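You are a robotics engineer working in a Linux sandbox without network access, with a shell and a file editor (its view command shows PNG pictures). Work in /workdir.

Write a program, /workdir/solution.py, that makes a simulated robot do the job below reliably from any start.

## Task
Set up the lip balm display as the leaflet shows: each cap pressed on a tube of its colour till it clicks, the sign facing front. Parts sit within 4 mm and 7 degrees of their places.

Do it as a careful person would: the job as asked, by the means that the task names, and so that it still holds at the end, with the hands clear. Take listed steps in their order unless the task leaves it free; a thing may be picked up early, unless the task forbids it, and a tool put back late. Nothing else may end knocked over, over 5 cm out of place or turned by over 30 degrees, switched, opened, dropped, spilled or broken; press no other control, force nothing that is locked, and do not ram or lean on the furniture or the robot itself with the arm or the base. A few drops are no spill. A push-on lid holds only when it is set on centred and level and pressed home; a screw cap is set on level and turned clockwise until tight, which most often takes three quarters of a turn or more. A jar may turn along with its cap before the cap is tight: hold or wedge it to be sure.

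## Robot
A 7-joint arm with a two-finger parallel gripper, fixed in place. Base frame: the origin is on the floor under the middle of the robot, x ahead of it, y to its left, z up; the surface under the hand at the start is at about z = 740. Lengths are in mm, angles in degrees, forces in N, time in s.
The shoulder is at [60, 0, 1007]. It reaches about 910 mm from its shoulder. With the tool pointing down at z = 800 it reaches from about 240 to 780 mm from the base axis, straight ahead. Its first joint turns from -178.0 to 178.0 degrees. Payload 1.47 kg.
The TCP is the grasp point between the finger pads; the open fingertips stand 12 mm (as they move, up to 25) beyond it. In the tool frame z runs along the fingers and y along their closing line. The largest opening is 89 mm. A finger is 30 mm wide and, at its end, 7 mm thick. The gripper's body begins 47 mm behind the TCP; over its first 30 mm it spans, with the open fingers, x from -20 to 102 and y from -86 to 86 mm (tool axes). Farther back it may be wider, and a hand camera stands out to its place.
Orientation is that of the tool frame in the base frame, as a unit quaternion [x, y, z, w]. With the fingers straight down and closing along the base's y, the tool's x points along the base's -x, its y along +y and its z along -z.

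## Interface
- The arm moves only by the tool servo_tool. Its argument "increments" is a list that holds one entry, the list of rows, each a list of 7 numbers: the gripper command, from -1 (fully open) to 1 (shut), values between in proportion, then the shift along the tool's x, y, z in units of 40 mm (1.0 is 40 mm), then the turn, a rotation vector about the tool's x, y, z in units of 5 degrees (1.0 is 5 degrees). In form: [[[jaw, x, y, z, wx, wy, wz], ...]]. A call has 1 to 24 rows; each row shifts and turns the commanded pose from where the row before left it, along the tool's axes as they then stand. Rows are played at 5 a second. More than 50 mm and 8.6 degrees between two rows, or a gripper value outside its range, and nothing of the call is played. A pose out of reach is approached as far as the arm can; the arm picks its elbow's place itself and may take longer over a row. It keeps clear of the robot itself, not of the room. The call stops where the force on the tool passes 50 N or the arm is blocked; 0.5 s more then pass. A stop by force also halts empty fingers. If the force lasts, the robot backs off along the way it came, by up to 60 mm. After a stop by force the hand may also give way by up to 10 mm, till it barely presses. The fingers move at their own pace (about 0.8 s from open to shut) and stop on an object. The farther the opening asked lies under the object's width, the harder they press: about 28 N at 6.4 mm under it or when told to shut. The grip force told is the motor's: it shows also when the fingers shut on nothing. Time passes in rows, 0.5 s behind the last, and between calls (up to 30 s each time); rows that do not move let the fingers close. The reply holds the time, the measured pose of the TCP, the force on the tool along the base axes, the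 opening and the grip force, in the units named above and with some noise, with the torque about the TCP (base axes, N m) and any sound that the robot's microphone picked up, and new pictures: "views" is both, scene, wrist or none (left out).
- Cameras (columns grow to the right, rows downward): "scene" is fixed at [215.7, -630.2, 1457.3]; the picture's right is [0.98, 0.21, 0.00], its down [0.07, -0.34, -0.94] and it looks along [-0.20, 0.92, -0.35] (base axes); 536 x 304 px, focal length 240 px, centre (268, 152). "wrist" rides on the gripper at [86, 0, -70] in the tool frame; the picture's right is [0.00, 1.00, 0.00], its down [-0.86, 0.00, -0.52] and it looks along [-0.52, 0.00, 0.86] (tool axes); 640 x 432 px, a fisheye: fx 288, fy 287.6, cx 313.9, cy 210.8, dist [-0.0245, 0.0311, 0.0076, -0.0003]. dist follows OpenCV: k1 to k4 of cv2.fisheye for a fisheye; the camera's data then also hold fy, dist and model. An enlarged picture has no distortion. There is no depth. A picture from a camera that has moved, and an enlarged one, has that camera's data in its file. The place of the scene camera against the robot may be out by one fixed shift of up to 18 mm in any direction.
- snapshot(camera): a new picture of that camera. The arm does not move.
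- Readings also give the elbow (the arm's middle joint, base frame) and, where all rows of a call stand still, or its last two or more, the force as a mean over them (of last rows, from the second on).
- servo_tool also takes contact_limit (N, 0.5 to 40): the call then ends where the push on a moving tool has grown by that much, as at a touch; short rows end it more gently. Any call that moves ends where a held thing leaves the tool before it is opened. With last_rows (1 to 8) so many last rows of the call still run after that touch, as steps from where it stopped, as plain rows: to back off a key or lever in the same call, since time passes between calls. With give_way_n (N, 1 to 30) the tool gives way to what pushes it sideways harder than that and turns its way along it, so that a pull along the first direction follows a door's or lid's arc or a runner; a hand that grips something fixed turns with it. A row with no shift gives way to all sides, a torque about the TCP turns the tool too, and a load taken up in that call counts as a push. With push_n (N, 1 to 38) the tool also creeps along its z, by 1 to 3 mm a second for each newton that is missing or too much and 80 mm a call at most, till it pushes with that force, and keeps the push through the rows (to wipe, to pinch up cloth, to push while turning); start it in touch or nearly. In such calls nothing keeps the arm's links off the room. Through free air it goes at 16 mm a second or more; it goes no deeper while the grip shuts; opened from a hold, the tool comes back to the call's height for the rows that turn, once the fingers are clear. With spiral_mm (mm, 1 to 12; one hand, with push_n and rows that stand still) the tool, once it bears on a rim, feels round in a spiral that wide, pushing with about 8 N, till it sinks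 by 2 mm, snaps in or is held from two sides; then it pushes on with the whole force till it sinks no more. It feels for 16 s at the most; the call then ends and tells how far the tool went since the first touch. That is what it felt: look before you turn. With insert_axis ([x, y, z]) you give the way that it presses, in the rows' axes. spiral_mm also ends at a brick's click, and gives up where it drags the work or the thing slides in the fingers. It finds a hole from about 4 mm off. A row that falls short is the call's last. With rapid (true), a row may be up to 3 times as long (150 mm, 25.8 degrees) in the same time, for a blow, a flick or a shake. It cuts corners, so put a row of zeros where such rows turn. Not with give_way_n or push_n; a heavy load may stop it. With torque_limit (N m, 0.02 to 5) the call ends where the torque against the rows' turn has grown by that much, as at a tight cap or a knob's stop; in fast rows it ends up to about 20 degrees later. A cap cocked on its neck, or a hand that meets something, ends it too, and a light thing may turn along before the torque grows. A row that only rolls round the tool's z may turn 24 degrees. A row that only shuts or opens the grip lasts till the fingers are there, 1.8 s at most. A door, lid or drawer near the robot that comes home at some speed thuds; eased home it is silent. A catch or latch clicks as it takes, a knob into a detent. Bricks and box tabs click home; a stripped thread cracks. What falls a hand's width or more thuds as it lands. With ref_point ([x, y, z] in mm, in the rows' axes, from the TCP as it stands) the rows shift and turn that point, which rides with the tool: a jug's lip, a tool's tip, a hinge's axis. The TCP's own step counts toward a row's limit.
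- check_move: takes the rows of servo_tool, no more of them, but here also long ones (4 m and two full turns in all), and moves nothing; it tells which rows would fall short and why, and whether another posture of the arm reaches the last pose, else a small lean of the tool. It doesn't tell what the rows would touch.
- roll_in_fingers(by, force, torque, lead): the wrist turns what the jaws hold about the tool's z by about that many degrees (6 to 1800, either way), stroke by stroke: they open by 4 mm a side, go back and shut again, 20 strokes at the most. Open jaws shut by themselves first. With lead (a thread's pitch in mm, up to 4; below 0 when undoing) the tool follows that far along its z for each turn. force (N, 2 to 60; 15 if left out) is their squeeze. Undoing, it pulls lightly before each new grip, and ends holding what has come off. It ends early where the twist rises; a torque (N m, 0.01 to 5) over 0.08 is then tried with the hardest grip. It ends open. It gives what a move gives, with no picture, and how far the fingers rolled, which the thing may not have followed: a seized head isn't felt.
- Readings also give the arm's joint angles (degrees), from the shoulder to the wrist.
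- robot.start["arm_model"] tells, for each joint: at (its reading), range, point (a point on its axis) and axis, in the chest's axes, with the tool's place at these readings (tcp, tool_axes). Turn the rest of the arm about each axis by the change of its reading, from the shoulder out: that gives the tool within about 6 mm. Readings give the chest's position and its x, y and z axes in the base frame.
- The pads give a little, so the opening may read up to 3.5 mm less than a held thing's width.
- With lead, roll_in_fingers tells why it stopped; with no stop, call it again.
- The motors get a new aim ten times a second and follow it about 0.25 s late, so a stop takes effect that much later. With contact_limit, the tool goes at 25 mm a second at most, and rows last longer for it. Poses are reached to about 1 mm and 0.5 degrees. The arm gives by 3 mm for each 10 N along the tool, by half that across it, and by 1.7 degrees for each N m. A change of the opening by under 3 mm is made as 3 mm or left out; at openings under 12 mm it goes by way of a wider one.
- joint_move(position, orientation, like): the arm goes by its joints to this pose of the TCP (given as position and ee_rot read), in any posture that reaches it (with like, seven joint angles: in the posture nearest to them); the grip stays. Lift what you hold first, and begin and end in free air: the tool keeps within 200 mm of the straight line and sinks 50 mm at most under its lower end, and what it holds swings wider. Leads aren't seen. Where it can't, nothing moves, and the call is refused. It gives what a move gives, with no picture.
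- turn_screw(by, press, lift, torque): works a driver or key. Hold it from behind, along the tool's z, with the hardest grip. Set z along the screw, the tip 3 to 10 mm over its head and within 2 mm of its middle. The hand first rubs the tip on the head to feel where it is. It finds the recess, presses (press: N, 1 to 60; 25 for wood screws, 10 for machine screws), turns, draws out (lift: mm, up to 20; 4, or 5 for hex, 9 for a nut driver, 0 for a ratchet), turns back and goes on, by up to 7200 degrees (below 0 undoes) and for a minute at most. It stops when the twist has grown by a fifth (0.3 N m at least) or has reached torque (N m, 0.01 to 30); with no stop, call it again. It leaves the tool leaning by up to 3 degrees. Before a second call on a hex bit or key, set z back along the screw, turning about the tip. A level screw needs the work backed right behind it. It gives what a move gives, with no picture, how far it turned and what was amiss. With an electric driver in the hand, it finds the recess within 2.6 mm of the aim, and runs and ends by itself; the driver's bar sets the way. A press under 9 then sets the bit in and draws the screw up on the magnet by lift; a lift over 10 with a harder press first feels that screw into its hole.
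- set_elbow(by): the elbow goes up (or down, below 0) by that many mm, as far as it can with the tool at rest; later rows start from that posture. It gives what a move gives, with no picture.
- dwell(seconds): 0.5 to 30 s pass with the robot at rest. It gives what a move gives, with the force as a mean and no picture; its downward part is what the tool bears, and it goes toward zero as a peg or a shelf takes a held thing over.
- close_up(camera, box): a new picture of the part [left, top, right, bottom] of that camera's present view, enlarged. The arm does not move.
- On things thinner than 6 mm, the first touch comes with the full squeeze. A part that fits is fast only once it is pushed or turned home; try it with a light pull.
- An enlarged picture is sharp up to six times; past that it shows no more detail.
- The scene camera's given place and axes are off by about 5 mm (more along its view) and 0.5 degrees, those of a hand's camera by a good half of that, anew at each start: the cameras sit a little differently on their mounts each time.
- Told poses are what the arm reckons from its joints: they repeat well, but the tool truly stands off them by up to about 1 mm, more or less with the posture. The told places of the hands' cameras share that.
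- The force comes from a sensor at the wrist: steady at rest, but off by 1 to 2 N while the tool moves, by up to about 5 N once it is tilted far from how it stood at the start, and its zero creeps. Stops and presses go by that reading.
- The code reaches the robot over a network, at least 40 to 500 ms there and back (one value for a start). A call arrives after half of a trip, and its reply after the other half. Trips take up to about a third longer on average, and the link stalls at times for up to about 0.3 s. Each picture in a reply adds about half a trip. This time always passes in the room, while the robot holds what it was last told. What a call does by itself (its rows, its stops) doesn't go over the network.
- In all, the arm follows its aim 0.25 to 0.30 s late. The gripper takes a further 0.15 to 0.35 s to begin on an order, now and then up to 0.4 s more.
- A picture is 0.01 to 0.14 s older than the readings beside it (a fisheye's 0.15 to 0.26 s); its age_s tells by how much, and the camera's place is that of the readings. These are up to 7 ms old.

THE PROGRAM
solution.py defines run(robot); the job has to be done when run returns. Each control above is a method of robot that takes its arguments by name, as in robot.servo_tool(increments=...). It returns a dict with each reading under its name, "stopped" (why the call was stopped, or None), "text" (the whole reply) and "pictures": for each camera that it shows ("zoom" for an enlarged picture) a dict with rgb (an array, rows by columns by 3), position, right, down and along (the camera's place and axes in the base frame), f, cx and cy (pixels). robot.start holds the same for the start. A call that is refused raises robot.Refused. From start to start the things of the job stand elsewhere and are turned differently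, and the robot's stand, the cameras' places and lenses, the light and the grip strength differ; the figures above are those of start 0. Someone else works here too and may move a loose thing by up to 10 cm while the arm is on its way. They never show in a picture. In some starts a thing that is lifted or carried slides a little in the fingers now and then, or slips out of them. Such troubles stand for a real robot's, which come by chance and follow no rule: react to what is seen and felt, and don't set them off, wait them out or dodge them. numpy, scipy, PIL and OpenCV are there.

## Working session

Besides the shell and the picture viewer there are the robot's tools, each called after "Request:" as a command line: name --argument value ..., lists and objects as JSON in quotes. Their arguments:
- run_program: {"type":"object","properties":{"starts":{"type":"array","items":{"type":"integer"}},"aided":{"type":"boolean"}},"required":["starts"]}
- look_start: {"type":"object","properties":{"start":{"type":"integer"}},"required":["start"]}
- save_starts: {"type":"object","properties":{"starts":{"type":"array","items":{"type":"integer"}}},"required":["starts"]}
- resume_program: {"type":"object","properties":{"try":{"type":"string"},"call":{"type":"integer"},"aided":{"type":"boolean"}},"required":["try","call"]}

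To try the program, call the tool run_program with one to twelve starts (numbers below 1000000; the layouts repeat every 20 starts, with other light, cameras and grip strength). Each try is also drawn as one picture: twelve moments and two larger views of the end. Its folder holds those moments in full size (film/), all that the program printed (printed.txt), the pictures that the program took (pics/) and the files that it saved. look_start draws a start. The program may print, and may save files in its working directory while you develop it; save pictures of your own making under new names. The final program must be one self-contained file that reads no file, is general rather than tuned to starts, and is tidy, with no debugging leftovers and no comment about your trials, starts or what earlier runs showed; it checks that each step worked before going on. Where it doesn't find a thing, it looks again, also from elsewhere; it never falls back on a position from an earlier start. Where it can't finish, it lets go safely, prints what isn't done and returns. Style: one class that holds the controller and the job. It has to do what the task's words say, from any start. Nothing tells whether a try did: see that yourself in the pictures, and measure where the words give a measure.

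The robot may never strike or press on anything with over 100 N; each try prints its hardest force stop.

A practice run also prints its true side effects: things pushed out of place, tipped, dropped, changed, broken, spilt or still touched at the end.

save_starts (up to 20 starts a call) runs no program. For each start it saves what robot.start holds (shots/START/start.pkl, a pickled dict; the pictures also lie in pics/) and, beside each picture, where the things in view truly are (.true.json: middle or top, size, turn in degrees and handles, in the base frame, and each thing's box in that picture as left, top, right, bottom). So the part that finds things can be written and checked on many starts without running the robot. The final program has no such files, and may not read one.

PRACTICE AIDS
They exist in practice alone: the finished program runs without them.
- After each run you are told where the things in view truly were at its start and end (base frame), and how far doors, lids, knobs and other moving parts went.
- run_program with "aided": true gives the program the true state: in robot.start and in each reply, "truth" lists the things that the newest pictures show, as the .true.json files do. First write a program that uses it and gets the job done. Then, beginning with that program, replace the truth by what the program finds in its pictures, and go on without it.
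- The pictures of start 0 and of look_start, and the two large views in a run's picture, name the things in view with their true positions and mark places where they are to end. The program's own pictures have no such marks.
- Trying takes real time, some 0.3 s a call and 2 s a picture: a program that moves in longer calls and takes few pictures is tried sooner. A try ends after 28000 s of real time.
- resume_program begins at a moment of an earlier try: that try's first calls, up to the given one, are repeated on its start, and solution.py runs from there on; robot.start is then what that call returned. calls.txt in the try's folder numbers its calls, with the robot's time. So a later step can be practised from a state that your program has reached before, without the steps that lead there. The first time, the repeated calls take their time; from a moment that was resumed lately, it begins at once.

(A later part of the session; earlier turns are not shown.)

```bash
cd /workdir && sed -n 1,430p src/50_job.py
```

```text
# ---------------------------------------------------------------- the controller and the job

def alike(a, b):
    return (a.kind, a.colour) == (b.kind, b.colour)


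def ways_to_rest(kind, fallen, may_lean):
    """(ground, tilts, play) for each way in which a part may be found."""
    flat = (4, 4, 0.01, 0.01, 0.01, 6)
    if kind == "sign":
        return [(RESTS[kind], [pose(turn=(lean, 0, 0)) @ on_edge(roll) for lean in (-8, -4, 4, 8)], (4, 4, 0.01, 1.5, 1.5, 6))
                for roll in (0, 90)[:1 + may_lean]]
    if not fallen:
        askew = [(RESTS[kind], [pose(turn=9 * along(a)) for a in range(0, 360, 60)], (4, 4, 0.01, 3, 3, 6))]
        grounds = dict.fromkeys([RESTS[kind]] + GROUNDS[:1 if kind == "post" else None])
        return [(ground, [pose()], flat) for ground in grounds] + askew * (may_lean and kind == "tube")
    leaning = [(GROUNDS[0], [laid(kind, slope) for slope in SLOPES], (4, 4, 1.5, 6, 6, 6))]
    return [(ground, [laid(kind)], flat) for ground in GROUNDS] + leaning * (may_lean and kind != "cap")


def leaflet_steps():
    """The steps in their order; a step's seat is its part's place in the stand's frame."""
    steps = []
    for row, (y, level) in ROWS.items():
        for kind, z in (("tube", level - TUBE_DEPTH), ("cap", level - TUBE_DEPTH + SHOULDER_OF_TUBE)):
            steps += [(f"{colour} {kind} of the {row} row", kind, colour, upright((x, y, z)))
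                      for colour, x in COLUMNS.items()]
    foot = SIZE["stand"][2] - POST_DEPTH
    steps += [("left post", "post", None, upright((-POST_X, POST_Y, foot))),
              ("right post", "post", None, upright((POST_X, POST_Y, foot), 180)),
              ("sign", "sign", None, upright((0, POST_Y, foot + SIZE["post"][2] - SLOT_DEPTH)))]
    return [SimpleNamespace(name=name, kind=kind, colour=colour, seat=seat, done=False)
            for name, kind, colour, seat in steps]


class DisplayJob:
    """A step that goes wrong raises RuntimeError, and is tried again after a new look round."""

    def __init__(self, robot):
        self.robot = robot
        self.steps = leaflet_steps()
        self.stand = new_part("stand")
        self.loose, self.holders = [], {}
        self.rack = None   # its pose, once the sign has been taken from it
        self.held = self.grip = None   # the part in the fingers, and how it was taken
        self.mishaps = []   # the points of the table where parts were lost or set down
        self.setbacks = []   # the hand's poses at those of the present step
        self.heard = ""
        self.read(robot.start)
        self.aim, self.jaws = self.hand, self.opening
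        self.outlook = azimuth(self.hand)   # at which the stand is expected
        self.mount, self.white = np.eye(4), None
        self.lens = self.overview()

    # ------------------------------------------------------------ the arm

    def read(self, reply):
        self.hand = pose(reply["position"])
        self.hand[:3, :3] = Rotation.from_quat(reply["ee_rot"]).as_matrix()
        self.opening, self.joints = reply["gripper_width"], reply["joint angles"]
        self.heard += str(reply.get("heard") or "")

    def play(self, aims, **options):
        """Takes the tool through these poses; tells why it was stopped on the way, if it was."""
        for first in range(0, max(len(aims) - 1, 1), 23):
            rows, start = [], self.aim
            for aim in aims[first:first + 24]:
                change, self.aim = inverse(self.aim) @ aim, aim
                rows.append([1 - 2 * min(self.jaws / FULL_OPENING, 1), *change[:3, 3] / 40, *turn_of(change) / 5])
            reply = self.robot.servo_tool(increments=[np.array(rows).tolist()], **options)
            self.read(reply)
            lag = inverse(self.aim) @ self.hand
            if "on the row's line" in (reply["stopped"] or ""):
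                way = unit((self.aim - start)[:3, 3])
                self.aim = shifted(self.aim, way * (way @ (self.hand - self.aim)[:3, 3]))
            elif reply["stopped"] or "push_n" in options:
                self.aim = self.hand
            elif "contact_limit" in options:
                pass
            elif np.linalg.norm(lag[:3, 3]) > 2:
                self.aim = self.hand
            else:
                self.aim = self.aim @ pose(0.3 * lag[:3, 3], 0.3 * turn_of(lag))
            if reply["stopped"]:
                return reply["stopped"]
        return ""

    def path(self, goal, step):
        """Poses from the present aim to goal, turning the way round that the wrist allows."""
        ends = (self.aim, goal)
        rolls = (self.joints[6] + wrap(wrist_roll(self.aim) - self.joints[6]), wrist_roll(goal))
        yaws = [azimuth(end) - roll for end, roll in zip(ends, rolls)]
        start, stop = [np.r_[end[:3, 3], yaw, turn_of(inverse(hand_pose((0, 0, 0), yaw)) @ end)]
                       for end, yaw in zip(ends, yaws)]
        way = stop - start
        count = int(max(np.linalg.norm(way[:3]) / step, (abs(way[3]) + np.linalg.norm(way[4:])) / 7.5)) + 1
        return [within_reach(hand_pose(at[:3], at[3]) @ pose(turn=at[4:]))
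                for at in np.linspace(start, stop, count + 1)[1:]]

    def follow(self, aims):
        """Through free air."""
        stop = self.play(aims + aims[-1:])
        if "left the tool" in stop and not self.held:
            self.move(aims[-1])
        elif stop or np.linalg.norm((self.hand - aims[-1])[:3, 3]) > 10:
            raise RuntimeError(f"a move fell short ({stop or 'out of reach'})")

    def move(self, goal, step=35.0):
        self.follow(self.path(goal, step))

    def feel_to(self, goal, step=2.0, limit=5.0):
        """Slowly, up to a touch; tells if there was one."""
        return self.play(self.path(goal, step), contact_limit=limit)

    def set_jaws(self, opening):
        self.jaws = opening
        self.play([self.aim] * 3)

    def unwind(self):
        """Brings the arm, high over the table, to its plain posture; in stages where there is no way in one."""
        self.play(self.path(raised(self.aim, max(HIGH - self.aim[2, 3], 0)), 25))
        plain, share = np.array([azimuth(self.aim), *PLAIN_JOINTS]), 1.0
        for _ in range(12):
            joints = self.joints + share * (plain - self.joints)
            goal = arm_pose(self.robot.start["arm_model"], joints)
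            try:
                self.read(self.robot.joint_move(position=[*goal[:2, 3], max(goal[2, 3], HIGH)], like=joints.tolist(),
                                                orientation=Rotation.from_matrix(goal[:3, :3]).as_quat().tolist()))
                self.aim = self.hand
                if share == 1:
                    return
                share = 1.0
            except self.robot.Refused:
                share *= 0.6

    def flip_wrist(self, hand):
        """Goes to that pose, raised high over the table, with the wrist bent upward."""
        self.unwind()
        self.move(hand_pose((*hand[:2, 3] - 60 * along(azimuth(hand))[:2], hand[2, 3] + 40), azimuth(hand), 30), 20)
        self.read(self.robot.joint_move(position=raised(hand, 40)[:3, 3].tolist(), like=[azimuth(hand), *FLIPPED_JOINTS],
                                        orientation=Rotation.from_matrix(hand[:3, :3]).as_quat().tolist()))
        self.aim = self.hand

    def bulk(self):
        """Points through the hand and its load, in the tool frame."""
        if not self.held:
            return hand_points()
        _, low, high = box_of(self.held)
        load = grid(*[np.linspace(a, b, 2 + int((b - a) / 15)) for a, b in zip(low, high)])
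        return np.vstack([hand_points(), apply(self.grip.hold, load)])

    def overhead(self, hand):
        """That pose, raised till the hand and its load pass over everything."""
        tops = [corners_of(box)[:, 2].max() for box in self.obstacles()] + [TABLE + SIZE["post"][2] + 5]
        return raised(hand, max(max(tops) + 15 - apply(hand, self.bulk())[:, 2].min(), 0))

    def travel(self, goal, flip=False):
        """Up, across and down; an arm that has become twisted is first unwound."""
        above, start = self.overhead(goal), self.overhead(self.aim)
        if start[2, 3] > self.aim[2, 3] + 1:
            self.play(self.path(start, 25))
        if flip:
            self.flip_wrist(above)
        elif abs(self.joints[2]) > 30 or abs(self.joints[4]) > 80 or self.joints[5] < 10 or self.hand[2, 3] < start[2, 3] - 10:
            self.unwind()
        self.move(above, 20 if self.held else 35)
        if above[2, 3] > goal[2, 3] + 1:
            self.move(goal, 20)

    def carry(self, goal):
        """Takes the held part to goal gently, and low over what lies on the way."""
        aims, boxes = [self.aim] + self.path(goal, 14), self.obstacles()
        needs = [max(TABLE + 32 - points[:, 2].min(), 0, *[headroom(points, box, 12) for box in boxes])
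                 for points in (apply(aim, self.bulk()) for aim in aims)]
        lifts = [max(need - 12 * max(abs(i - j) - 1, 0) for j, need in enumerate(needs)) for i in range(len(aims))]
        self.move(raised(self.aim, lifts[0]), 12)
        self.follow([raised(aim, lift) for aim, lift in zip(aims[1:], lifts[1:])])
        if lifts[-1] > 1:
            self.move(goal, 8)

    def parts(self):
        return self.loose + [self.seated(step) for step in self.steps if step.done]

    def steps_of_stand(self):
        if self.stand.pose is None:
            return []
        place, low, high = box_of(self.stand)
        return [(place, low, np.array([*high[:2], ROWS["front"][1]])), (place, np.array([low[0], STEP_Y, 0]), high)]

    def terrain(self):
        """The boxes of the stand and the holders."""
        return self.steps_of_stand() + [(place, low + (1.5, 1.5, 0), high - (1.5, 1.5, 0))
                                        for place, low, high in map(box_of, self.holders.values())]

    def obstacles(self, but=None):
        """The boxes of all that stands on the table, but for the parts at that pose."""
        return self.terrain() + [box_of(part) for part in self.parts() if but is None or gap(part.pose, but) > 8]

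    # ------------------------------------------------------------ the camera

    def screens(self):
        """The boxes of what may block the camera's view."""
        held = [box_of(self.held, self.hand @ self.grip.hold)] if self.held else []
        return self.steps_of_stand() + [box_of(part) for part in self.parts()] + held

    def overview(self):
        picture = self.robot.snapshot(camera="wrist")["pictures"]["wrist"]
        white = table_colour(picture["rgb"]) if self.white is None else self.white
        return make_view(picture, self.mount, white, self.hand, self.opening, self.screens())

    def close_up(self, points, margin):
        """An enlarged picture of these points, with a margin (mm) round them."""
        points = np.atleast_2d(points)
        camera = self.hand @ inverse(self.lens.hand) @ self.lens.told @ self.mount
        pixels = project(self.lens, points, camera)
        pads = self.lens.focal[0] * np.arctan(margin / np.linalg.norm(points - camera[:3, 3], axis=1))[:, None]
        low, high = (pixels - pads).min(0), (pixels + pads).max(0)
        size = np.array(self.lens.image.shape[1::-1])
        half = min(max((high - low).max() / 2, 45), 200)
        middle = np.clip((low + high) / 2, half, size - half)
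        box = np.r_[middle - half, middle + half].astype(int).tolist()
        picture = self.robot.close_up(camera="wrist", box=box)["pictures"]["zoom"]
        return make_view(picture, self.mount, self.white, self.hand, self.opening, self.screens())

    def viewpoint(self, point, yaw, distance, pitch):
        """The hand's pose that has the point in the middle of the picture."""
        hand = hand_pose((0, 0, 0), yaw, pitch)
        eye = hand @ inverse(self.lens.hand) @ self.lens.told
        return shifted(hand, point - apply(eye, (0, 0, distance)))

    def cover(self, part, hand):
        """How badly the camera sees the part with the hand there: for the stand, or going by setbacks."""
        eye = (hand @ inverse(self.lens.hand) @ self.lens.told)[:3, 3]
        setbacks = sum(gap(hand, other) < 80 and np.linalg.norm(turn_of(inverse(hand) @ other)) < 35 for other in self.setbacks)
        return behind(corners_of(box_of(part)), self.steps_of_stand(), eye).mean() + setbacks / 3

    def look_from(self, part, point, *sides):
        """Takes the camera to where it looks down at that point of the part from about one of these headings."""
        hands = [(abs(turn) / 20 + steep, self.overhead(self.viewpoint(point, side + turn + back, 250, pitch)))
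                 for side in sides for turn in span(60, 20) for back, pitch, steep in ((0, 0, 0), (0, 30, 5), (180, 60, 0))]
        self.travel(min(hands, key=lambda choice: choice[0] + strain(choice[1], []) + 10 * self.cover(part, choice[1]))[1])

    def stations(self, middle, spots=()):
        """Goes to one viewpoint after another round that azimuth, and over the spots, with an overview from each."""
        self.jaws = 0 if self.held else OPEN
        hands = [hand_pose(SHOULDER + radius * along(middle + turn) + 73 * UP, middle + turn, pitch)
                 for turn, radius, pitch in STATIONS]
        hands[2:2] = [self.overhead(within_reach(self.viewpoint(spot, azimuth(pose(spot)) + turn, 340, 15)))
                      for spot in spots for turn in (-100, 0, 100)]
        for hand in hands:
            try:
                self.travel(hand)
            except (RuntimeError, self.robot.Refused):
                self.unwind()
            yield self.overview()

    # ------------------------------------------------------------ finding things

    def find_stand(self, hunch=0.4):
        """Looks round the present outlook, and turns toward anything aside that fits better than the hunch."""
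        for view in self.stations(self.outlook):
            for spot in blobs(view, "brown", 60, 220):
                places = [upright((*spot[:2], TABLE), yaw) for yaw in range(0, 360, 6)]
                place, quality = locate(view, self.stand, places, grid(span(48, 4), span(48, 4), [0]), 4,
                                        (10, 10, 10, 0.01, 0.01, 5))
                if quality > hunch and abs(azimuth(place) - self.outlook) > 20:
                    self.outlook = np.clip(azimuth(place), -90, 90)
                    return self.find_stand(quality + 0.03)
                if quality > (0.55 if self.stand.pose is not None and gap(place, self.stand.pose) < 10 else 0.7):
                    self.stand.pose, self.outlook = upright((*place[:2, 3], TABLE), heading(place[:3, 0])), azimuth(place)
                    self.white = table_colour(view.rgb) if self.white is None else self.white
                    return
        self.outlook = (self.outlook + 155) % 180 - 90 if self.stand.pose is None else azimuth(self.stand.pose)
        raise RuntimeError("the stand is not in sight")

    def calibrate_camera(self):
        middle, views = self.stand.pose[:3, 3] + 20 * UP, []
        for roll, distance, pitch in ((-120, 270, 0), (-40, 230, 0), (40, 250, 25), (120, 230, 0)):
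            self.travel(self.viewpoint(middle, azimuth(self.stand.pose) - roll, distance, pitch))
            views.append(self.close_up(middle, 115))
        result = calibrate(views, self.stand)
        if result is None:
            raise RuntimeError("the views of the stand don't agree")
        self.mount, self.stand.pose = result

    def seated(self, step):
        return new_part(step.kind, step.colour, self.stand.pose @ step.seat, SINKS[step.kind] * (step.kind != "cap"))

    def missing(self, sort):
        """Whether fewer such parts are known than are still needed."""
        return sum(alike(part, sort) for part in self.loose) < sum(alike(step, sort) and not step.done for step in self.steps)

    def recognise(self, view, sort, spot, radius, step, others, yaws=None, fallen=False):
        """The part of that sort which fits best within radius of the spot, clear of the others. It may rest
        in its holder, on any ground that is there or against something; the spot is 25 mm over its ground."""
        kind, eye = sort.kind, view.camera[:3, 3]
        if kind == "sign" and fallen:
            return new_part(kind) if any(other.kind == kind for other in others) else fallen_sign(view)
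        if yaws is None and kind == "sign" and self.rack is not None:
            yaws = heading(self.rack[:3, 0]) + grid((0, 180), span(8, 4)).sum(1)
        elif yaws is None and kind == "sign":
            yaws = heading(spot - eye) - 90 + span(76, 4)
        elif yaws is None:
            yaws = range(0, 360, 8 if kind == "post" else 12) if fallen or kind == "post" else [0]
        best, merit = new_part(kind, sort.colour), 0
        for (colour, level, sunk), tilts, play in ways_to_rest(kind, fallen, bool(self.mishaps)):
            middle = eye + (spot - eye) * (TABLE + level + 25 - eye[2]) / (spot[2] - eye[2])
            shifts = grid(span(radius, step), span(radius, step), [0]) + (*middle[:2], 0)
            part, leaning = new_part(kind, sort.colour, sunk=sunk), fallen and len(tilts) > 1
            part.at_home = (colour, level, sunk) == RESTS[kind] and not fallen
            shifts = shifts[leaning | self.allows(part, shifts, level, others)]
            if not len(shifts) or ground_share(view, colour, middle - (25 - sunk) * UP, 15, radius + 8) < 0.06:
                continue
            places = [upright((0, 0, TABLE + level), yaw) @ tilt for yaw in yaws for tilt in tilts]
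            part.pose, part.quality = locate(view, part, places, shifts, step, play, count=7 if kind == "sign" else 3)
            share = ground_share(view, colour, ground_under(part) + sunk * UP, 14)
            score = part.quality + 0.3 * share + 0.05 * part.at_home - 0.05 * leaning
            if score > merit and (self.leans(part, others) if leaning else self.allows(part, middle_of(part)[None], level, others)[0]):
                best, merit = part, score
            if merit > 1.05:
                break
        return best

    def allows(self, part, points, level, others):
        """Under which of the points the part can rest at that level: clear of the others, and in its holder
        or on the ground there. A post is astray only where one may have been left."""
        flat, holder = points * (1, 1, 0), self.holders.get(HOLDERS[part.kind])
        possible = np.ones(len(points), bool)
        for other in others:
            possible &= distance(flat + middle_of(other)[2] * UP, box_of(other)) > 6
        if part.at_home:
            return possible & (holder is None or levels_at(points, [box_of(holder)]) > 0)
        if part.kind == "post":
            possible &= np.any([np.linalg.norm(flat - spot * (1, 1, 0), axis=1) < 220 for spot in self.mishaps], 0)
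        return possible & (levels_at(points, self.terrain()) == level)

    def leans(self, part, others):
        """Whether the part, with one end on the table, touches something and passes through nothing."""
        nearest = min(distance(axis_of(part), box).min() for box in self.terrain() + [box_of(other) for other in others])
        return 2 < nearest < 13 and abs(ground_under(part)[2] - TABLE) < 5 and lying(part)

    def finds(self, overview, views, sort, fallen, anywhere):
        """What might be parts of that sort at the overview's patches of its colour or in the rack, on the stand
        and by other parts only if anywhere; views gathers the close-ups taken for it."""
        shade, least, most, radius = PATCHES[sort.kind]
        likeliest = self.mishaps[-1] if fallen and self.mishaps else self.stand.pose[:3, 3]
        spots = blobs(overview, shade or sort.colour, least, most)
        if sort.kind == "sign" and fallen:
            spots += blobs(overview, "wood", least, 2 * most)
        spots.sort(key=lambda spot: np.linalg.norm(spot - likeliest))
        if shade and not fallen and "rack" in self.holders:
            spots.insert(0, self.holders["rack"].pose[:3, 3] + 30 * UP)
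        tall = [box for box in self.obstacles() if box[2][2] > 25 and sort.colour and not anywhere]
        found = []
        for spot in spots:
            if gap(pose(spot), self.stand.pose) > KIT_RADIUS or any(distance(spot, box) < 8 for box in tall):
                continue
            for _ in range(3):
                if not self.missing(sort):
                    return
                rim = ring(spot, radius + 15, 8)[0]
                if not any(inside(view, rim).all() for view in views):
                    views.append(self.close_up(spot, 115))
                view = next((view for view in views if inside(view, rim).all()), views[-1])
                view.boxes = self.screens()
                part = self.recognise(view, sort, spot, radius, 2.5, self.parts() + found, fallen=fallen)
                if part.quality > 0.5 and not inside(view, corners_of(box_of(part))).all():
                    part = self.look_closer(part, 20, self.parts() + found)[1]
                if part.quality < 0.5 or not inside(overview, corners_of(box_of(part))).all():
                    break
                found.append(part)
                yield part

    def take_stock(self):
        """Finds the loose parts and their holders, from one viewpoint after another till none is missing. A part
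        that is astray or fits poorly counts once it has shown at the same place from two viewpoints, or
        if nothing better turns up."""
        known, self.holders, self.loose, hunches = self.holders, {}, [], []
        sorts = [new_part(kind, colour) for kind in ("tube", "cap") for colour in COLUMNS] + [new_part("post"), new_part("sign")]
        for count, overview in enumerate(self.stations(azimuth(self.stand.pose), self.mishaps[-1:])):
            views, earlier = [], list(hunches)
            for fallen, sort in [(False, sort) for sort in sorts] + [(True, sort) for sort in sorts if count]:
                for part in self.finds(overview, views, sort, fallen, count > 0):
                    twins = [other for other in earlier if alike(other, part) and lying(other) == lying(part)
                             and np.linalg.norm(middle_of(other) - middle_of(part)) < 3 + SIZE[part.kind][2] / 15]
                    if part.at_home and part.quality > 0.82 or any(part.quality + twin.quality > 1.3 for twin in twins):
                        self.loose.append(max(twins + [part], key=lambda part: part.quality))
                    else:
                        hunches.append(part)
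                if not fallen:
                    self.find_holder(overview, HOLDERS[sort.kind], known)
            self.loose = [part for part in self.loose if not part.at_home or self.allows(part, middle_of(part)[None], 0, [])[0]]
            if not any(self.missing(sort) for sort in sorts):
                break
        for part in sorted(hunches, key=lambda part: -part.quality):
            if part.quality > 0.85 and self.missing(part) and all(gap(part.pose, other.pose) > 10 for other in self.loose):
                self.loose.append(part)
        self.holders = known | self.holders

    def find_holder(self, view, kind, known):
        """Looks for a holder that hasn't been found yet: under its parts, and where it was known to be."""
        seeds = [part for part in self.loose if part.at_home and HOLDERS[part.kind] == kind][:2] + [known.get(kind)]
        holder = new_part(kind, HOLDER_COLOURS[kind])
        for seed in seeds if kind not in self.holders else []:
            if seed is not None:
                view.boxes = self.screens()
                places = [upright((*seed.pose[:2, 3], TABLE), yaw) for yaw in range(0, 180, 5)]
                holder.pose, quality = locate(view, holder, places, grid(span(68, 4), span(68, 4), [0]), 4,
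                                              (10, 10, 0.01, 0.01, 0.01, 5))
                if quality > 0.58:
                    self.holders[kind] = holder
                    return

    def look_closer(self, part, radius, others):
        """A close-up of the part, and the best fit in it within radius."""
        view = self.close_up(corners_of(box_of(part)), radius + 8)
        if astray(part):
            return view, refit_sign(view, part, radius)
        if lying(part):
            yaws = heading(part.pose[:3, 2]) + grid((0, 180) if part.kind == "tube" else (0,), span(radius, 6)).sum(1)
        else:
            yaws = heading(part.pose[:3, 0]) + {"post": grid(range(0, 360, 90), span(6, 6)).sum(1),
                                                "sign": span(radius / 3, 2)}.get(part.kind, np.zeros(1))
        return view, self.recognise(view, part, ground_under(part) + 25 * UP, radius, 1.5, others, yaws, lying(part))

    def sight(self, part, radius):
        """Looks at a loose part again and puts its pose right; gives the picture."""
        view, found = self.look_closer(part, radius, [other for other in self.parts() if other is not part])
```

```bash
cd /workdir && sed -n 430,845p src/50_job.py
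```

```text
        view, found = self.look_closer(part, radius, [other for other in self.parts() if other is not part])
        if lying(part) and not astray(part) and abs(lean_of(part.pose) - 90) > 4:   # its slope doesn't show from every side
            place, quality = locate(view, part, [part.pose], grid(span(4, 1), span(4, 1), [0]), 1, (2, 2, 0.5, 1, 1, 1))
            if quality > found.quality - 0.1:
                found.pose, found.quality = place, quality
        if found.quality < 0.6:
            raise RuntimeError(f"the {part.kind} is not where it was")
        on_its_head = not (standing(part) or lying(part) or astray(part))
        part.pose, part.sunk = end_for_end(found) if on_its_head else found.pose, found.sunk
        return view

    # ------------------------------------------------------------ handling

    def easiest(self, places, grip):
        """(strain, place) of the place where a part, held so, is easiest to set."""
        return min(((strain(place @ inverse(grip.hold), self.obstacles(place), grip.opening, grip.may_flip), place)
                    for place in places),
                   key=lambda choice: choice[0], default=(np.inf, None))

    def choose_grip(self, part, places):
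        """The easiest grip that takes the part and can set it at one of places(hold), or None."""
        boxes, least, best = self.obstacles(part.pose), np.inf, None
        options = [(grip.cost + strain(grip.hand, boxes, grip.opening, grip.may_flip) + 12 * self.cover(part, grip.hand), grip)
                   for grip in grips(part)]
        for cost, grip in sorted(options, key=lambda option: option[0]):
            if cost >= least or best and TURNS[part.kind] < 90 and not lying(part):
                break
            cost += self.easiest(places(grip.hold), grip)[0]
            if cost < least:
                least, best = cost, grip
        return best

    def pick(self, part, *choices):
        """Takes the part for the first of the choices (see choose_grip) that it can be gripped for, looking
        at it on the way and again just before the fingers go round it. Gives that choice's places, or None
        if there is no such grip or the part turns out to stand the other way up."""
        def plan():
            return next(((grip, places) for places in choices if (grip := self.choose_grip(part, places))), (None, None))
        self.jaws, is_sign = OPEN, part.kind == "sign"
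        grip, places = plan()
        if is_sign and self.rack is not None:
            self.look_from(part, middle_of(part), *sides_to_read(part))
        elif grip is None or is_sign:
            self.look_from(part, middle_of(part), *(heading(part.pose[:3, 1]) + np.array([0, 180])))
        else:
            self.travel(self.overhead(grip.hand))
        view = self.sight(part, 24)
        doubtful = part.kind in FAINTEST_HOLLOW and not lying(part) and not part.sunk and (self.mishaps or not part.at_home)
        if (doubtful or is_sign and self.rack is not None) and right_way_round(view, part) < (-0.3 if is_sign else -0.02):
            part.pose, part.at_home = end_for_end(part), False
            return None
        grip, places = plan()
        if grip is None:
            return None
        self.jaws = grip.opening
        if np.linalg.norm(turn_of(inverse(grip.hand) @ self.aim)) > 20 or gap(grip.hand, self.aim) > 30:
            self.travel(self.overhead(grip.hand), flipped(grip.hand))
        self.move(backed(grip.hand, corners_of(box_of(part))[:, 2].max() + 16 - lowest(grip.hand)), 20)
        self.sight(part, 3 if is_sign else 10)
        self.grip = min(grips(part), key=lambda other: np.linalg.norm((other.hand - grip.hand) * (100, 100, 100, 1)))
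        if self.easiest(places(self.grip.hold), self.grip)[0] == np.inf:
            raise RuntimeError(f"the {part.kind} needs another grip")
        self.take(part)
        return places(self.grip.hold)

    def take(self, part):
        """Lowers the fingers round the part, shuts them and lifts it."""
        hand, thin = self.grip.hand, edgewise(part, self.grip)
        self.move(backed(hand, self.aim[2, 3] - hand[2, 3] - 8), 10)
        if self.feel_to(backed(hand, -6), 1, 3) if thin else self.feel_to(hand, 4 if standing(part) else 2):
            if self.hand[2, 3] > hand[2, 3] + 3:
                raise RuntimeError(f"the fingers met something on the way to the {part.kind}")
            self.move(backed(self.aim, fingertip(self.grip.width) - fingertip(self.jaws) if thin else 1.5))
        self.set_jaws(0)
        if part.kind == "sign" and self.rack is None:
            self.rack = upright((*part.pose[:2, 3], TABLE), heading(part.pose[:3, 0])) @ pose((0, -RACK_SLOT[1], 0))
        self.held, self.loose = part, [other for other in self.loose if other is not part]
        self.grip.hold = pose((inverse(self.hand) @ hand)[:3, 3] * (1, 0, 1)) @ self.grip.hold
        self.check_hold()
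        lift, part.sunk = part.sunk + 8, 0
        self.move(raised(self.aim, lift), 5)

    def release(self):
        """Opens the fingers and draws them up clear of the part."""
        part, self.held = self.held, None
        self.set_jaws(self.grip.opening)
        top = corners_of(box_of(part, self.hand @ self.grip.hold))[:, 2].max()
        self.move(raised(self.aim, top + 16 - lowest(self.hand)), 8)

    def holding(self):
        return self.held is not None and WIDTHS[self.held.kind] / 2 < self.opening < self.grip.width + 3

    def check_hold(self):
        if not self.holding():
            raise RuntimeError(f"the {self.held.kind} is not in the fingers")

    def measure_hold(self, view):
        """Finds how the part sits in the fingers: much as it was taken, or slid down."""
        self.check_hold()
        place = view.hand @ self.grip.hold
        if edgewise(self.held, self.grip):   # it may have swung about the fingertips
            frame = view.hand @ pose((FINGER_HALF, 0, fingertip(self.grip.width)))
            places = [swung(place, frame[:3, 3], swing * frame[:3, 1]) for swing in span(12, 3)]
            found, quality = locate(view, self.held, places, grid(span(5, 1), [0], span(5, 1)) @ frame[:3, :3].T, 1,
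                                    (2, 1, 2, 1.5, 3, 1.5), frame)
            self.grip.hold = inverse(view.hand) @ found
            return quality
        frame = upright(apply(view.hand, (0, 0, GRIPS[self.held.kind][1])), hand_yaw(view.hand))
        for drops, play in ((np.arange(0, 12, 0.7), 1.0), (np.zeros(1), 0.1)):
            shifts = grid(span(6, 0.5), span(1.4, 0.7), -drops) @ frame[:3, :3].T
            found, quality = locate(view, self.held, [place], shifts, 0.7, (1, 0.5, play, 0.3, 0.3, 0.4), frame, 1)
            if found[2, 3] < place[2, 3] - 2:
                break
        self.grip.hold = inverse(view.hand) @ found
        return quality

    def measure_stand(self, view):
        place, quality = locate(view, self.stand, [self.stand.pose], grid(span(4, 1), span(4, 1), [0]), 1,
                                (2, 2, 0.01, 0.01, 0.01, 0.3), count=1)
        if quality < 0.4:
            raise RuntimeError("the stand is not where it was")
        self.stand.pose = place

    def measure_seated(self, view, step):
        """The pose of the step's part in the stand, or None if it isn't there."""
        part = self.seated(step)
        part.pose, quality = locate(view, part, [part.pose], grid(span(3, 1), span(3, 1), [0]), 1,
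                                    (2, 2, 0.01, 0.5, 0.5, 2), count=2)
        fits = quality > (0.8 if part.kind == "sign" else 0.5)
        return part.pose if fits and (part.kind != "cap" or covers_neck(view, part)) else None

    def measure_seat(self, step, seat, view):
        """The seat, put right by the picture of the stand, or of the tube that a cap goes on."""
        if step.kind == "cap":
            tube = self.measure_seated(view, self.steps[self.steps.index(step) - len(COLUMNS)])
            if tube is None:
                raise RuntimeError("the tube is not in its hole")
            target = apply(tube, (0, 0, SIZE["tube"][2] - 3))
        else:
            self.measure_stand(view)
            target = (self.stand.pose @ step.seat)[:3, 3]
        return shifted(seat, (target - seat[:3, 3]) * (1, 1, 0))

    def measure_slot(self, seat, view):
        """The sign's seat in the rack, put right by the picture."""
        place, quality = locate(view, new_part("empty rack", "wood"), [self.rack @ upright((0, 0, 0), a) for a in span(6, 2)],
                                grid(span(16, 1.6), span(16, 1.6), [0]), 1.6, (3, 3, 0.01, 0.01, 0.01, 2))
        if quality < 0.4:
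            raise RuntimeError("the rack is not where it was")
        self.rack = place
        return min(slot_places(place, range(0, 360, 90)), key=lambda other: np.linalg.norm(turn_of(inverse(seat) @ other)))

    def find_hole(self, goal, depth):
        """Tries the held part at goal, then at points round it, till it sinks in; tells if it did."""
        for offset in np.vstack([np.zeros(3), ring((0, 0, 0), 0.8, 6)[0], ring((0, 0, 0), 1.6, 10)[0], ring((0, 0, 0), 2.4, 12)[0]]):
            aim = shifted(goal, offset)
            self.move(raised(aim, self.hand[2, 3] + 2.5 - aim[2, 3]), 8)
            self.feel_to(raised(aim, -3))
            if self.hand[2, 3] - goal[2, 3] < depth / 2:
                return True
            self.check_hold()
        return False

    def insert(self, seat, depth, aside, measure):
        """Looks at the held part, over its seat and that far aside, and at the seat in one picture (measure puts
        the seat right by it). Sets it in and lets go; tells if it was felt to be home."""
        part, goal = self.held, seat @ inverse(self.grip.hold)
        rim = ring(foot_of(part, seat) + depth * UP, 25, 8)[0]
        self.carry(shifted(goal, (depth + 20) * UP + aside))
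        for _ in range(2):
            view = self.close_up(np.vstack([corners_of(box_of(part, self.hand @ self.grip.hold)), rim]), 8)
            self.measure_hold(view)
            goal = measure(seat, view) @ inverse(self.grip.hold)
            if self.find_hole(goal, depth):
                home, part.pose = abs(self.hand[2, 3] - goal[2, 3]) < 2.5, self.hand @ self.grip.hold
                self.release()
                return home
            self.move(raised(self.aim, goal[2, 3] + depth + 20 - self.aim[2, 3]), 8)
            self.move(shifted(self.aim, aside))
        raise RuntimeError(f"the {part.kind} won't go in")

    def set_in(self, step):
        """Sets the held part into the step's seat; tells if it was felt to be home."""
        seat = self.easiest(all_turns(step.kind, self.seated(step).pose), self.grip)[1]
        aside = -22 * self.stand.pose[:3, 1] * (step.kind == "sign")   # so that no post shows behind it
        return self.insert(seat, SINKS[step.kind], aside, partial(self.measure_seat, step))

    def set_in_rack(self, places):
        """Sets the held sign into the rack at the easiest of these places."""
        sign, (cost, seat) = self.held, self.easiest(places, self.grip)
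        if cost == np.inf:
            raise RuntimeError("the sign can't be set into the rack")
        goal = seat @ inverse(self.grip.hold)
        self.travel(self.overhead(goal), flipped(goal))
        self.insert(seat, SIZE["rack"][2] - RESTS["sign"][1], 22 * self.rack[:3, 1], self.measure_slot)
        sign.pose = raised(sign.pose, TABLE + RESTS["sign"][1] - foot_of(sign)[2])
        sign.sunk, sign.at_home = RESTS["sign"][2], True
        self.loose.append(sign)

    def press_home(self, step, place):
        """Presses the part down with the shut fingertips, a cap till it clicks, and checks its height."""
        top = apply(place, (0, 0, SIZE[step.kind][2]))
        touch = hand_pose(top + FINGERTIP * UP, hand_yaw(self.hand))
        self.move(raised(touch, 16))
        self.set_jaws(0)
        for force in (18, 24, 30) if step.kind == "cap" else (8,):
            self.move(raised(touch, 5 if step.kind == "cap" else 14), 5)
            self.feel_to(raised(touch, -GIVE * force - 3), 1, force)
            if "snap" in self.heard:
                break
        height = self.hand[2, 3] - touch[2, 3]
        self.move(raised(touch, 20), 8)
        self.set_jaws(OPEN)
        if height > 3.5:
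            raise RuntimeError(f"the {step.kind} stands {height:.0f} mm too high")

    def inspect(self, step):
        """The part's pose in its seat, seen from above, or None if it isn't there."""
        return self.measure_seated(self.close_up(corners_of(box_of(self.seated(step))), 15), step)

    def free_spots(self):
        """Some spots of bare table by the stand and well inside the table's edge, those with the most room first."""
        middle, boxes = self.stand.pose[:3, 3], self.obstacles()
        points = grid(span(340, 10), span(340, 10), [0]) + middle
        room, bare = np.min([distance(points, box) for box in boxes], 0), False
        for roll in (-80, 80):
            self.travel(self.viewpoint(middle - 60 * along(azimuth(self.stand.pose)), azimuth(self.stand.pose) - roll, 380, 10))
            view = self.overview()
            bare |= (sample(colour_map(view, "lit"), project(view, points)) > 0.9) & ~hidden(view, points, SHOULDER)
        known = (bare | (room < 35)).reshape(int(np.sqrt(len(points))), -1)
        margin = 10 * distance_transform_edt(np.pad(known, 1))[1:-1, 1:-1].ravel()
        reach = np.linalg.norm((points - SHOULDER)[:, :2], axis=1)
        usable = bare & (room > 35) & (margin > 45) & (reach > 260) & (reach < gap(self.stand.pose, pose(SHOULDER)) + 80)
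        merit = np.minimum(room, 80) + np.minimum(margin, 90) / 2 - np.linalg.norm(points - middle, axis=1) / 4
        chosen = []
        for spot in points[usable][np.argsort(-merit[usable])]:
            if all(np.linalg.norm(spot - other) > 45 for other in chosen):
                chosen.append(spot)
        return chosen[:10]

    def room_at(self, spots, part, posing):
        """places(hold) for leaving the part at one of the spots, with the hand short of what is behind the stand."""
        outward, boxes = along(azimuth(self.stand.pose)), self.obstacles(part.pose)

        def fits(place, hold):
            beyond = (apply(place @ inverse(hold), hand_points()) - self.stand.pose[:3, 3]) @ outward
            return beyond.max() < 130 and min(distance(axis_of(part, place), box).min() for box in boxes) > 25
        return lambda hold: [place for spot in spots for place in posing(part, hold, spot) if fits(place, hold)]

    def set_down(self, places):
        """Lowers the held part at the easiest of these places till it rests, and lets go."""
        cost, place = self.easiest(places, self.grip)
        if cost == np.inf:
            raise RuntimeError(f"there is no room to set the {self.held.kind} down")
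        goal = place @ inverse(self.grip.hold)
        self.travel(self.overhead(goal))
        self.check_hold()
        if not self.feel_to(raised(goal, 6), 5):
            self.feel_to(raised(goal, -8), 1, 3)
        if self.hand[2, 3] > goal[2, 3] + 15:
            raise RuntimeError("something is in the way")
        self.mishaps.append(np.array([*place[:2, 3], TABLE]))
        self.release()
        return place

    def look_at_ends(self, part):
        """Finds which way round a cap or a post lies."""
        evidence = 0.0
        for side in heading(part.pose[:3, 2]) + np.array([180, 0, 90, 270]):
            if abs(evidence) < 0.15:
                self.look_from(part, middle_of(part) + SIZE[part.kind][2] / 2 * along(side), side)
                evidence += right_way_round(self.sight(part, 18), part)
        if evidence < 0:
            part.pose = end_for_end(part)

    def stand_up(self, part):
        """Moves a part to bare table, as far upright as one grip allows; tells if there was such a grip."""
        spots = self.free_spots()
        if lying(part) and part.kind != "tube":
            self.look_at_ends(part)
        places = self.pick(part, self.room_at(spots, part, righted_places), self.room_at(spots, part, moved_places))
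        if places:
            part.pose = self.set_down(places)
            spot = (*middle_of(part)[:2], TABLE)
            if standing(part):
                part.pose = upright(spot, heading(part.pose[:3, 0]))
            elif lying(part):
                part.pose = upright(spot, heading(part.pose[:3, 2])) @ laid(part.kind)
            self.loose.append(part)
        return bool(places)

    def stand_sign_up(self, sign):
        """Moves the sign to the rack: upright if one grip allows, else on a short edge."""
        if self.rack is None:
            raise RuntimeError("the sign is not in its rack")
        places = self.pick(sign, lambda hold: slot_places(self.rack, [0]), lambda hold: slot_places(self.rack, [90, 270]))
        if places:
            self.set_in_rack(places)

    def make_room(self, part):
        """Moves the part's nearest neighbour out of the fingers' way."""
        near = [(distance(axis_of(part), box_of(other)).min(), other) for other in self.loose
                if other is not part and other.kind != "sign"]
        apart, neighbour = min(near, key=lambda item: item[0], default=(np.inf, None))
        if apart < 40:
            self.stand_up(neighbour)

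    def fetch(self, step, stray_first):
        """Takes a part for the step: the nearest of those astray, or of those in their holders."""
        parts = [part for part in self.loose if alike(part, step)]
        if not parts:
            raise RuntimeError(f"no {step.kind} is in sight")
        part = min(parts, key=lambda part: (part.at_home == stray_first, gap(part.pose, pose(SHOULDER))))
        for _ in range(7):
            if standing(part) and not astray(part) and self.pick(part, lambda hold: all_turns(step.kind, self.seated(step).pose)):
                return
            if part.kind == "sign":
                self.stand_sign_up(part)
            elif not self.stand_up(part):
                self.make_room(part)
        raise RuntimeError(f"the {step.kind} can't be gripped for its place")

    def look_at_seat(self, step):
        """Goes over the step's seat, to see it from the front; the part's pose in it, or None."""
        point = middle_of(self.seated(step)) + SIZE[step.kind][2] / 2 * UP
        yaws = heading(self.stand.pose[:3, 0]) + np.array([-90, -60, -120, -30, -150])
        hands = [hand_pose(point + 60 * UP, yaw) for yaw in yaws]
        self.travel(self.overhead(next(hand for hand in hands if abs(wrist_roll(hand)) < WRIST_ROLL)))
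        return self.inspect(step)

    def put_down(self):
        """Leaves the held part on bare table, or the sign in the rack."""
        part = self.held
        if part.kind == "sign":
            self.set_in_rack(slot_places(self.rack, range(0, 360, 90)))
        else:
            self.set_down(self.room_at(self.free_spots(), part, moved_places)(self.grip.hold))

    # ------------------------------------------------------------ the job

    def get_clear(self):
        """Rises over everything, with open fingers unless they hold a part."""
        if not self.holding():
            if self.held:
                self.mishaps.append(np.array([*self.hand[:2, 3], TABLE]))
            self.held = None
            self.set_jaws(self.grip.opening if self.grip else OPEN)
        self.play(self.path(self.overhead(self.aim), 10))
        self.unwind()

    def prepare(self, attempt):
        if not attempt:
            self.unwind()
        self.find_stand()
        self.calibrate_camera()
        self.take_stock()

    def do_step(self, step, attempt):
        """On a later attempt it first finds out how things stand; every second time, a part that is
        still held is put down and taken anew, as is a sign that was on its way to the rack."""
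        home = False
        if attempt:
            self.find_stand()
        else:
            self.heard = ""
        if self.held and (attempt % 2 == 0 or astray(self.held)):
            self.put_down()
        if self.held or not attempt or self.look_at_seat(step) is None:
            if attempt and not self.held:
                self.take_stock()
            if not self.held:
                self.fetch(step, attempt < 3)
            home = self.set_in(step)
        place = self.look_at_seat(step) if step.kind == "sign" else self.inspect(step)
        if place is None:
            raise RuntimeError(f"the {step.kind} is not in its place")
        if "snap" not in self.heard if step.kind == "cap" else not home:
            self.press_home(step, place)
        if step.kind == "cap" and "snap" not in self.heard:
            if attempt < 2:
                raise RuntimeError("the cap did not click")
            print(f"{step.name}: it is down as far as it goes, but no click was heard")
        step.done = True

    def persist(self, name, action, *arguments):
        """Tries the action again after each setback; tells whether it came to its end."""
        self.setbacks = []
        for attempt in range(ATTEMPTS):
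            try:
                if attempt:
                    self.get_clear()
                action(*arguments, attempt)
                return True
            except (RuntimeError, self.robot.Refused) as setback:
                print(f"{name}: {setback}")
                self.setbacks += [] if self.held else [self.hand]
                self.aim = self.hand if isinstance(setback, self.robot.Refused) else self.aim
        return False

    def withdraw(self, attempt):
        if self.held:
            self.put_down()
        self.travel(raised(self.overhead(self.aim), 40))

    def run(self):
        if self.persist("looking round", self.prepare):
            for step in self.steps:
                if not self.persist(step.name, self.do_step, step):
                    break
        self.persist("withdrawing", self.withdraw)
        undone = [step.name for step in self.steps if not step.done]
        print("Not done: " + ", ".join(undone) if undone else "The display is set up.")


def run(robot):
    DisplayJob(robot).run()
```

```bash
cd /workdir && tail -5 solution.py && ls runs | tail -20 && sed -n '450,475p' runs/050_start127/calls.txt; cat dev/sf.py; cat dev/pp.py dev/v.py dev/lib.py
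```

```text
        if not self.persist(step.name, self.do_step, step): print("FAILED", step.name); break
    self.persist("withdrawing", self.withdraw)
DisplayJob.run = _scenario
DROP_STEPS, DROP_AT, DROP_TILTS, DROP_LIFT = [14], [], [0], 15
DROP_DONE=range(14); DROP_RACK=(513,-439,-87)
049_start113
049_start114
049_start115
049_start116
049_start117
049_start118
049_start119
050_start120
050_start121
050_start122
050_start123
050_start124
050_start125
050_start126
050_start127
050_start128
051_start124
051_start126
052_start124
053_start124
450 800.9 s servo_tool
451 801.1 s snapshot
452 801.5 s close_up
453 803.2 s close_up
454 803.5 s close_up
455 805.0 s close_up
456 806.9 s servo_tool
457 809.7 s joint_move
458 811.9 s servo_tool
459 812.1 s snapshot
460 812.5 s close_up
461 814.1 s close_up
462 818.9 s servo_tool
463 819.2 s close_up
464 822.0 s servo_tool
465 823.0 s servo_tool
466 825.2 s servo_tool
467 827.6 s joint_move
468 830.0 s servo_tool
469 830.2 s snapshot
470 834.8 s servo_tool
471 835.0 s close_up
472 838.3 s servo_tool
473 838.6 s snapshot
474 840.9 s close_up
475 845.3 s close_up
exec(open('/workdir/dev/lib.py').read())
import json
for s in range(20):
    T=[t for f in glob.glob(f'shots/{s}/pics/*.true.json') for t in json.load(open(f))['things']]
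    g=lambda n:next((t for t in T if n in t['name']),None)
    sg,st=g('display sign'),g('display stand')
    if not sg: print(s,'no sign'); continue
    j=DisplayJob.__new__(DisplayJob); j.steps=leaflet_steps(); j.stand=new_part('stand',place=upright((*st['centre'][:2],TABLE),st['yaw']))
    for x in j.steps[:-1]: x.done=True
    j.rack=upright((*sg['centre'][:2],TABLE),sg['yaw'])@pose((0,-20,0)); j.holders={'rack':new_part('rack','wood',j.rack)}; j.loose=[]; j.setbacks=[]; j.cover=lambda *a:0
    out=[]
    def best(part,rolls):
        gr=j.choose_grip(part,lambda h:slot_places(j.rack,rolls))
        if gr is None: return 'NONE'
        c,p=j.easiest(slot_places(j.rack,rolls),gr); h=p@inverse(gr.hold)
        return f'{strain(gr.hand,j.obstacles(part.pose),gr.opening,True):4.1f}/{c:4.1f}@{np.degrees(np.arcsin(h[2,0])):3.0f}'
    flat=new_part('sign',place=j.rack@pose((0,-100,1.5),(-90,0,0))@pose((0,0,-35))); out.append(best(flat,[90,270]))
    for p in slot_places(j.rack,[90,270]): out.append(best(new_part('sign',place=p,sunk=13),[0]))
    for p in slot_places(j.rack,[180]): out.append(best(new_part('sign',place=p,sunk=13),[90,270]))
    print(s,round(gap(j.rack,pose(SHOULDER))),round(wrap(heading(j.rack[:3,1])-azimuth(j.rack))),' | '.join(out))
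import sys,glob,cv2,numpy as np,json
size=int(sys.argv[1]); ims=[]
for a in sys.argv[2:]:
    s,ns=a.split(':'); d=sorted(glob.glob(f'runs/*_start{s}'))[-1] if '_' not in s else 'runs/'+s
    for n in ns.split(','):
        f=glob.glob(f'{d}/pics/{int(n):03d}_*.png')[0]; im=cv2.imread(f)
        k=size/max(im.shape[:2]); im=cv2.resize(im,None,fx=k,fy=k,interpolation=cv2.INTER_AREA)
        im=cv2.copyMakeBorder(im,0,size-im.shape[0],0,size-im.shape[1],0)
        cv2.putText(im,f'{s}:{n}',(4,20),0,0.6,(0,255,255),2); ims.append(im)
k=min(len(ims),max(1,1600//size))
while len(ims)%k: ims.append(ims[0]*0)
cv2.imwrite('dev/out.png',np.vstack([np.hstack(ims[i:i+k]) for i in range(0,len(ims),k)]))
# usage: v.py START:n,n,n [START:n ...] [size]   -> dev/out.png with the fits drawn
exec(open('/workdir/dev/lib.py').read())
ims=[];size=500
for a in sys.argv[1:]:
    if ':' not in a: size=int(a); continue
    s,ns=a.split(':'); F=raw(rundir(s),'fits')
    for n in ns.split(','):
        v=lv(s,n); im=draw(v,[(Part(k,c,sunk=su),P) for tag,m,k,c,su,P,q in F if m==int(n) and q>0.35])
        cv2.putText(im,f'{s[-8:]}:{n}',(8,24),0,0.8,(0,255,255),2); ims.append(im)
sheet(ims,3 if len(ims)!=4 else 2,size)
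import pickle,glob,time,sys,os
for f in sorted(glob.glob('/workdir/src/*.py')): exec(compile(open(f).read(),f,'exec'))
np.set_printoptions(precision=2,suppress=True,linewidth=200)
def Part(kind,colour=None,pose=None,sunk=0): return SimpleNamespace(kind=kind,colour=colour,pose=pose,sunk=sunk)
def raw(d,n): return pickle.load(open(f'{d}/{n}.pkl','rb'))
def getview(d,n,mount=np.eye(4),white=None):
    r=raw(d,n); pic=list(r['pics'].values())[0]; H=pose(r['p']); H[:3,:3]=r['R']
    if white is None: white=table_colour(pic['rgb'])
    return make_view(pic,mount,white,H,r['o']['gripper_width'],[])
def rundir(s): return s if '/' in str(s) else sorted(glob.glob(f'/workdir/runs/*_start{s}'))[-1]
def lv(d,n):
    r=raw(rundir(d),f'v{int(n):03d}'); rgb=cv2.imdecode(r.pop('png'),1)[...,::-1]
    r.setdefault("boxes",r.pop("parts",[]))
    return SimpleNamespace(**r,rgb=rgb,image=(rgb/r['white']).astype(np.float32),cache={})
def draw(view,items,im=None):
    im=np.clip(view.image[...,::-1]*150,0,255).astype(np.uint8).copy() if im is None else im
    for part,place in items:
        _,P,_=seen_edges(view,part,place); h=hidden(view,P,middle_of(part,place))
        for a,k in zip(project(view,P),h):
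            if abs(a).max()<5000: cv2.circle(im,tuple(np.round(a*8).astype(int)),8,(255,128,0) if k else (0,0,255),-1,cv2.LINE_AA,shift=3)
    return im
def sheet(ims,k=3,size=640,name='/workdir/dev/out.png'):
    ims=[cv2.copyMakeBorder(i,0,max(0,640-i.shape[0]),0,max(0,640-i.shape[1]),0) for i in ims]
    ims=[cv2.resize(i,(size,size),interpolation=cv2.INTER_AREA) for i in ims]
    k=min(k,len(ims))
    while len(ims)%k: ims.append(ims[0]*0)
    cv2.imwrite(name,np.vstack([np.hstack(ims[i:i+k]) for i in range(0,len(ims),k)]))
def desc(P): return f'{P[:3,3].round(2)} yaw {heading(P[:3,0]):.2f} lean {lean_of(P):.2f}'
```

Request:
resume_program --try "050_start127" --call 467 --aided true

```text
start 127: the program ran to its end; ended at 1426 s after 362 calls; force stops 0; side effects: none; picture: runs/054_start127/film.png
truly, at the start (base frame, mm): display stand middle [437.0, -236.0, 766.0], turned 8.0 degrees; mint lip balm middle [311.0, -90.0, 776.0], turned -161.0 degrees; rose lip balm middle [270.0, -35.0, 776.0], turned -136.0 degrees; honey lip balm middle [369.0, -54.0, 776.0], turned -111.0 degrees; mint lip balm middle [262.0, -80.0, 776.0], turned -86.0 degrees; rose lip balm middle [360.0, -99.0, 776.0], turned -61.0 degrees; honey lip balm middle [319.0, -45.0, 776.0], turned -36.0 degrees; sign post middle [475.0, -411.0, 806.0], turned -87.0 degrees; sign post middle [478.0, -470.0, 806.0], turned -177.0 degrees; display sign middle [513.0, -439.0, 781.0], turned -87.0 degrees; balm cap middle [262.0, -346.0, 757.0], turned 106.0 degrees; balm cap middle [354.0, -405.0, 757.0], turned 94.0 degrees; balm cap middle [304.0, -409.0, 757.0], turned 94.0 degrees; balm cap middle [351.0, -360.0, 757.0], turned 94.0 degrees; balm cap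 middle [301.0, -363.0, 757.0], turned 94.0 degrees; balm cap middle [254.0, -412.0, 757.0], turned 94.0 degrees
truly, at the end (base frame, mm): display stand middle [438.0, -237.0, 766.0], turned 9.0 degrees; rose lip balm middle [438.0, -235.0, 803.0], turned -126.0 degrees; honey lip balm middle [489.0, -275.0, 781.0], turned -177.0 degrees; mint lip balm middle [394.0, -242.0, 803.0], turned -21.0 degrees; rose lip balm middle [445.0, -282.0, 781.0], turned -70.0 degrees; honey lip balm middle [482.0, -228.0, 803.0], turned 49.0 degrees; sign post middle [363.0, -198.0, 824.0], turned 9.0 degrees; sign post middle [498.0, -177.0, 824.0], turned -171.0 degrees; display sign middle [528.0, -429.0, 756.0], turned -85.0 degrees; balm cap middle [394.0, -242.0, 830.0], turned -179.0 degrees; balm cap middle [445.0, -282.0, 809.0], turned 60.0 degrees; balm cap middle [489.0, -275.0, 808.0], turned 74.0 degrees; balm cap middle [400.0, -288.0, 808.0], turned 54.0 degrees; balm cap middle [438.0, -235.0, 830.0], turned 146.0 degrees; balm cap middle [482.0, -228.0, 830.0], turned 151.0 degrees; cap board middle [303.0, -386.0, 746.0], turned -86.0 degrees
sign: the sign is not where it was
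sign: the sign is not where it was
sign: the sign is not where it was
sign: the sign can't be gripped for its place
sign: the sign can't be gripped for its place
sign: the sign can't be gripped for its place
sign: the sign is not where it was
sign: the sign is not in the fingers
FAILED sign
withdrawing: the sign is not in the fingers
```

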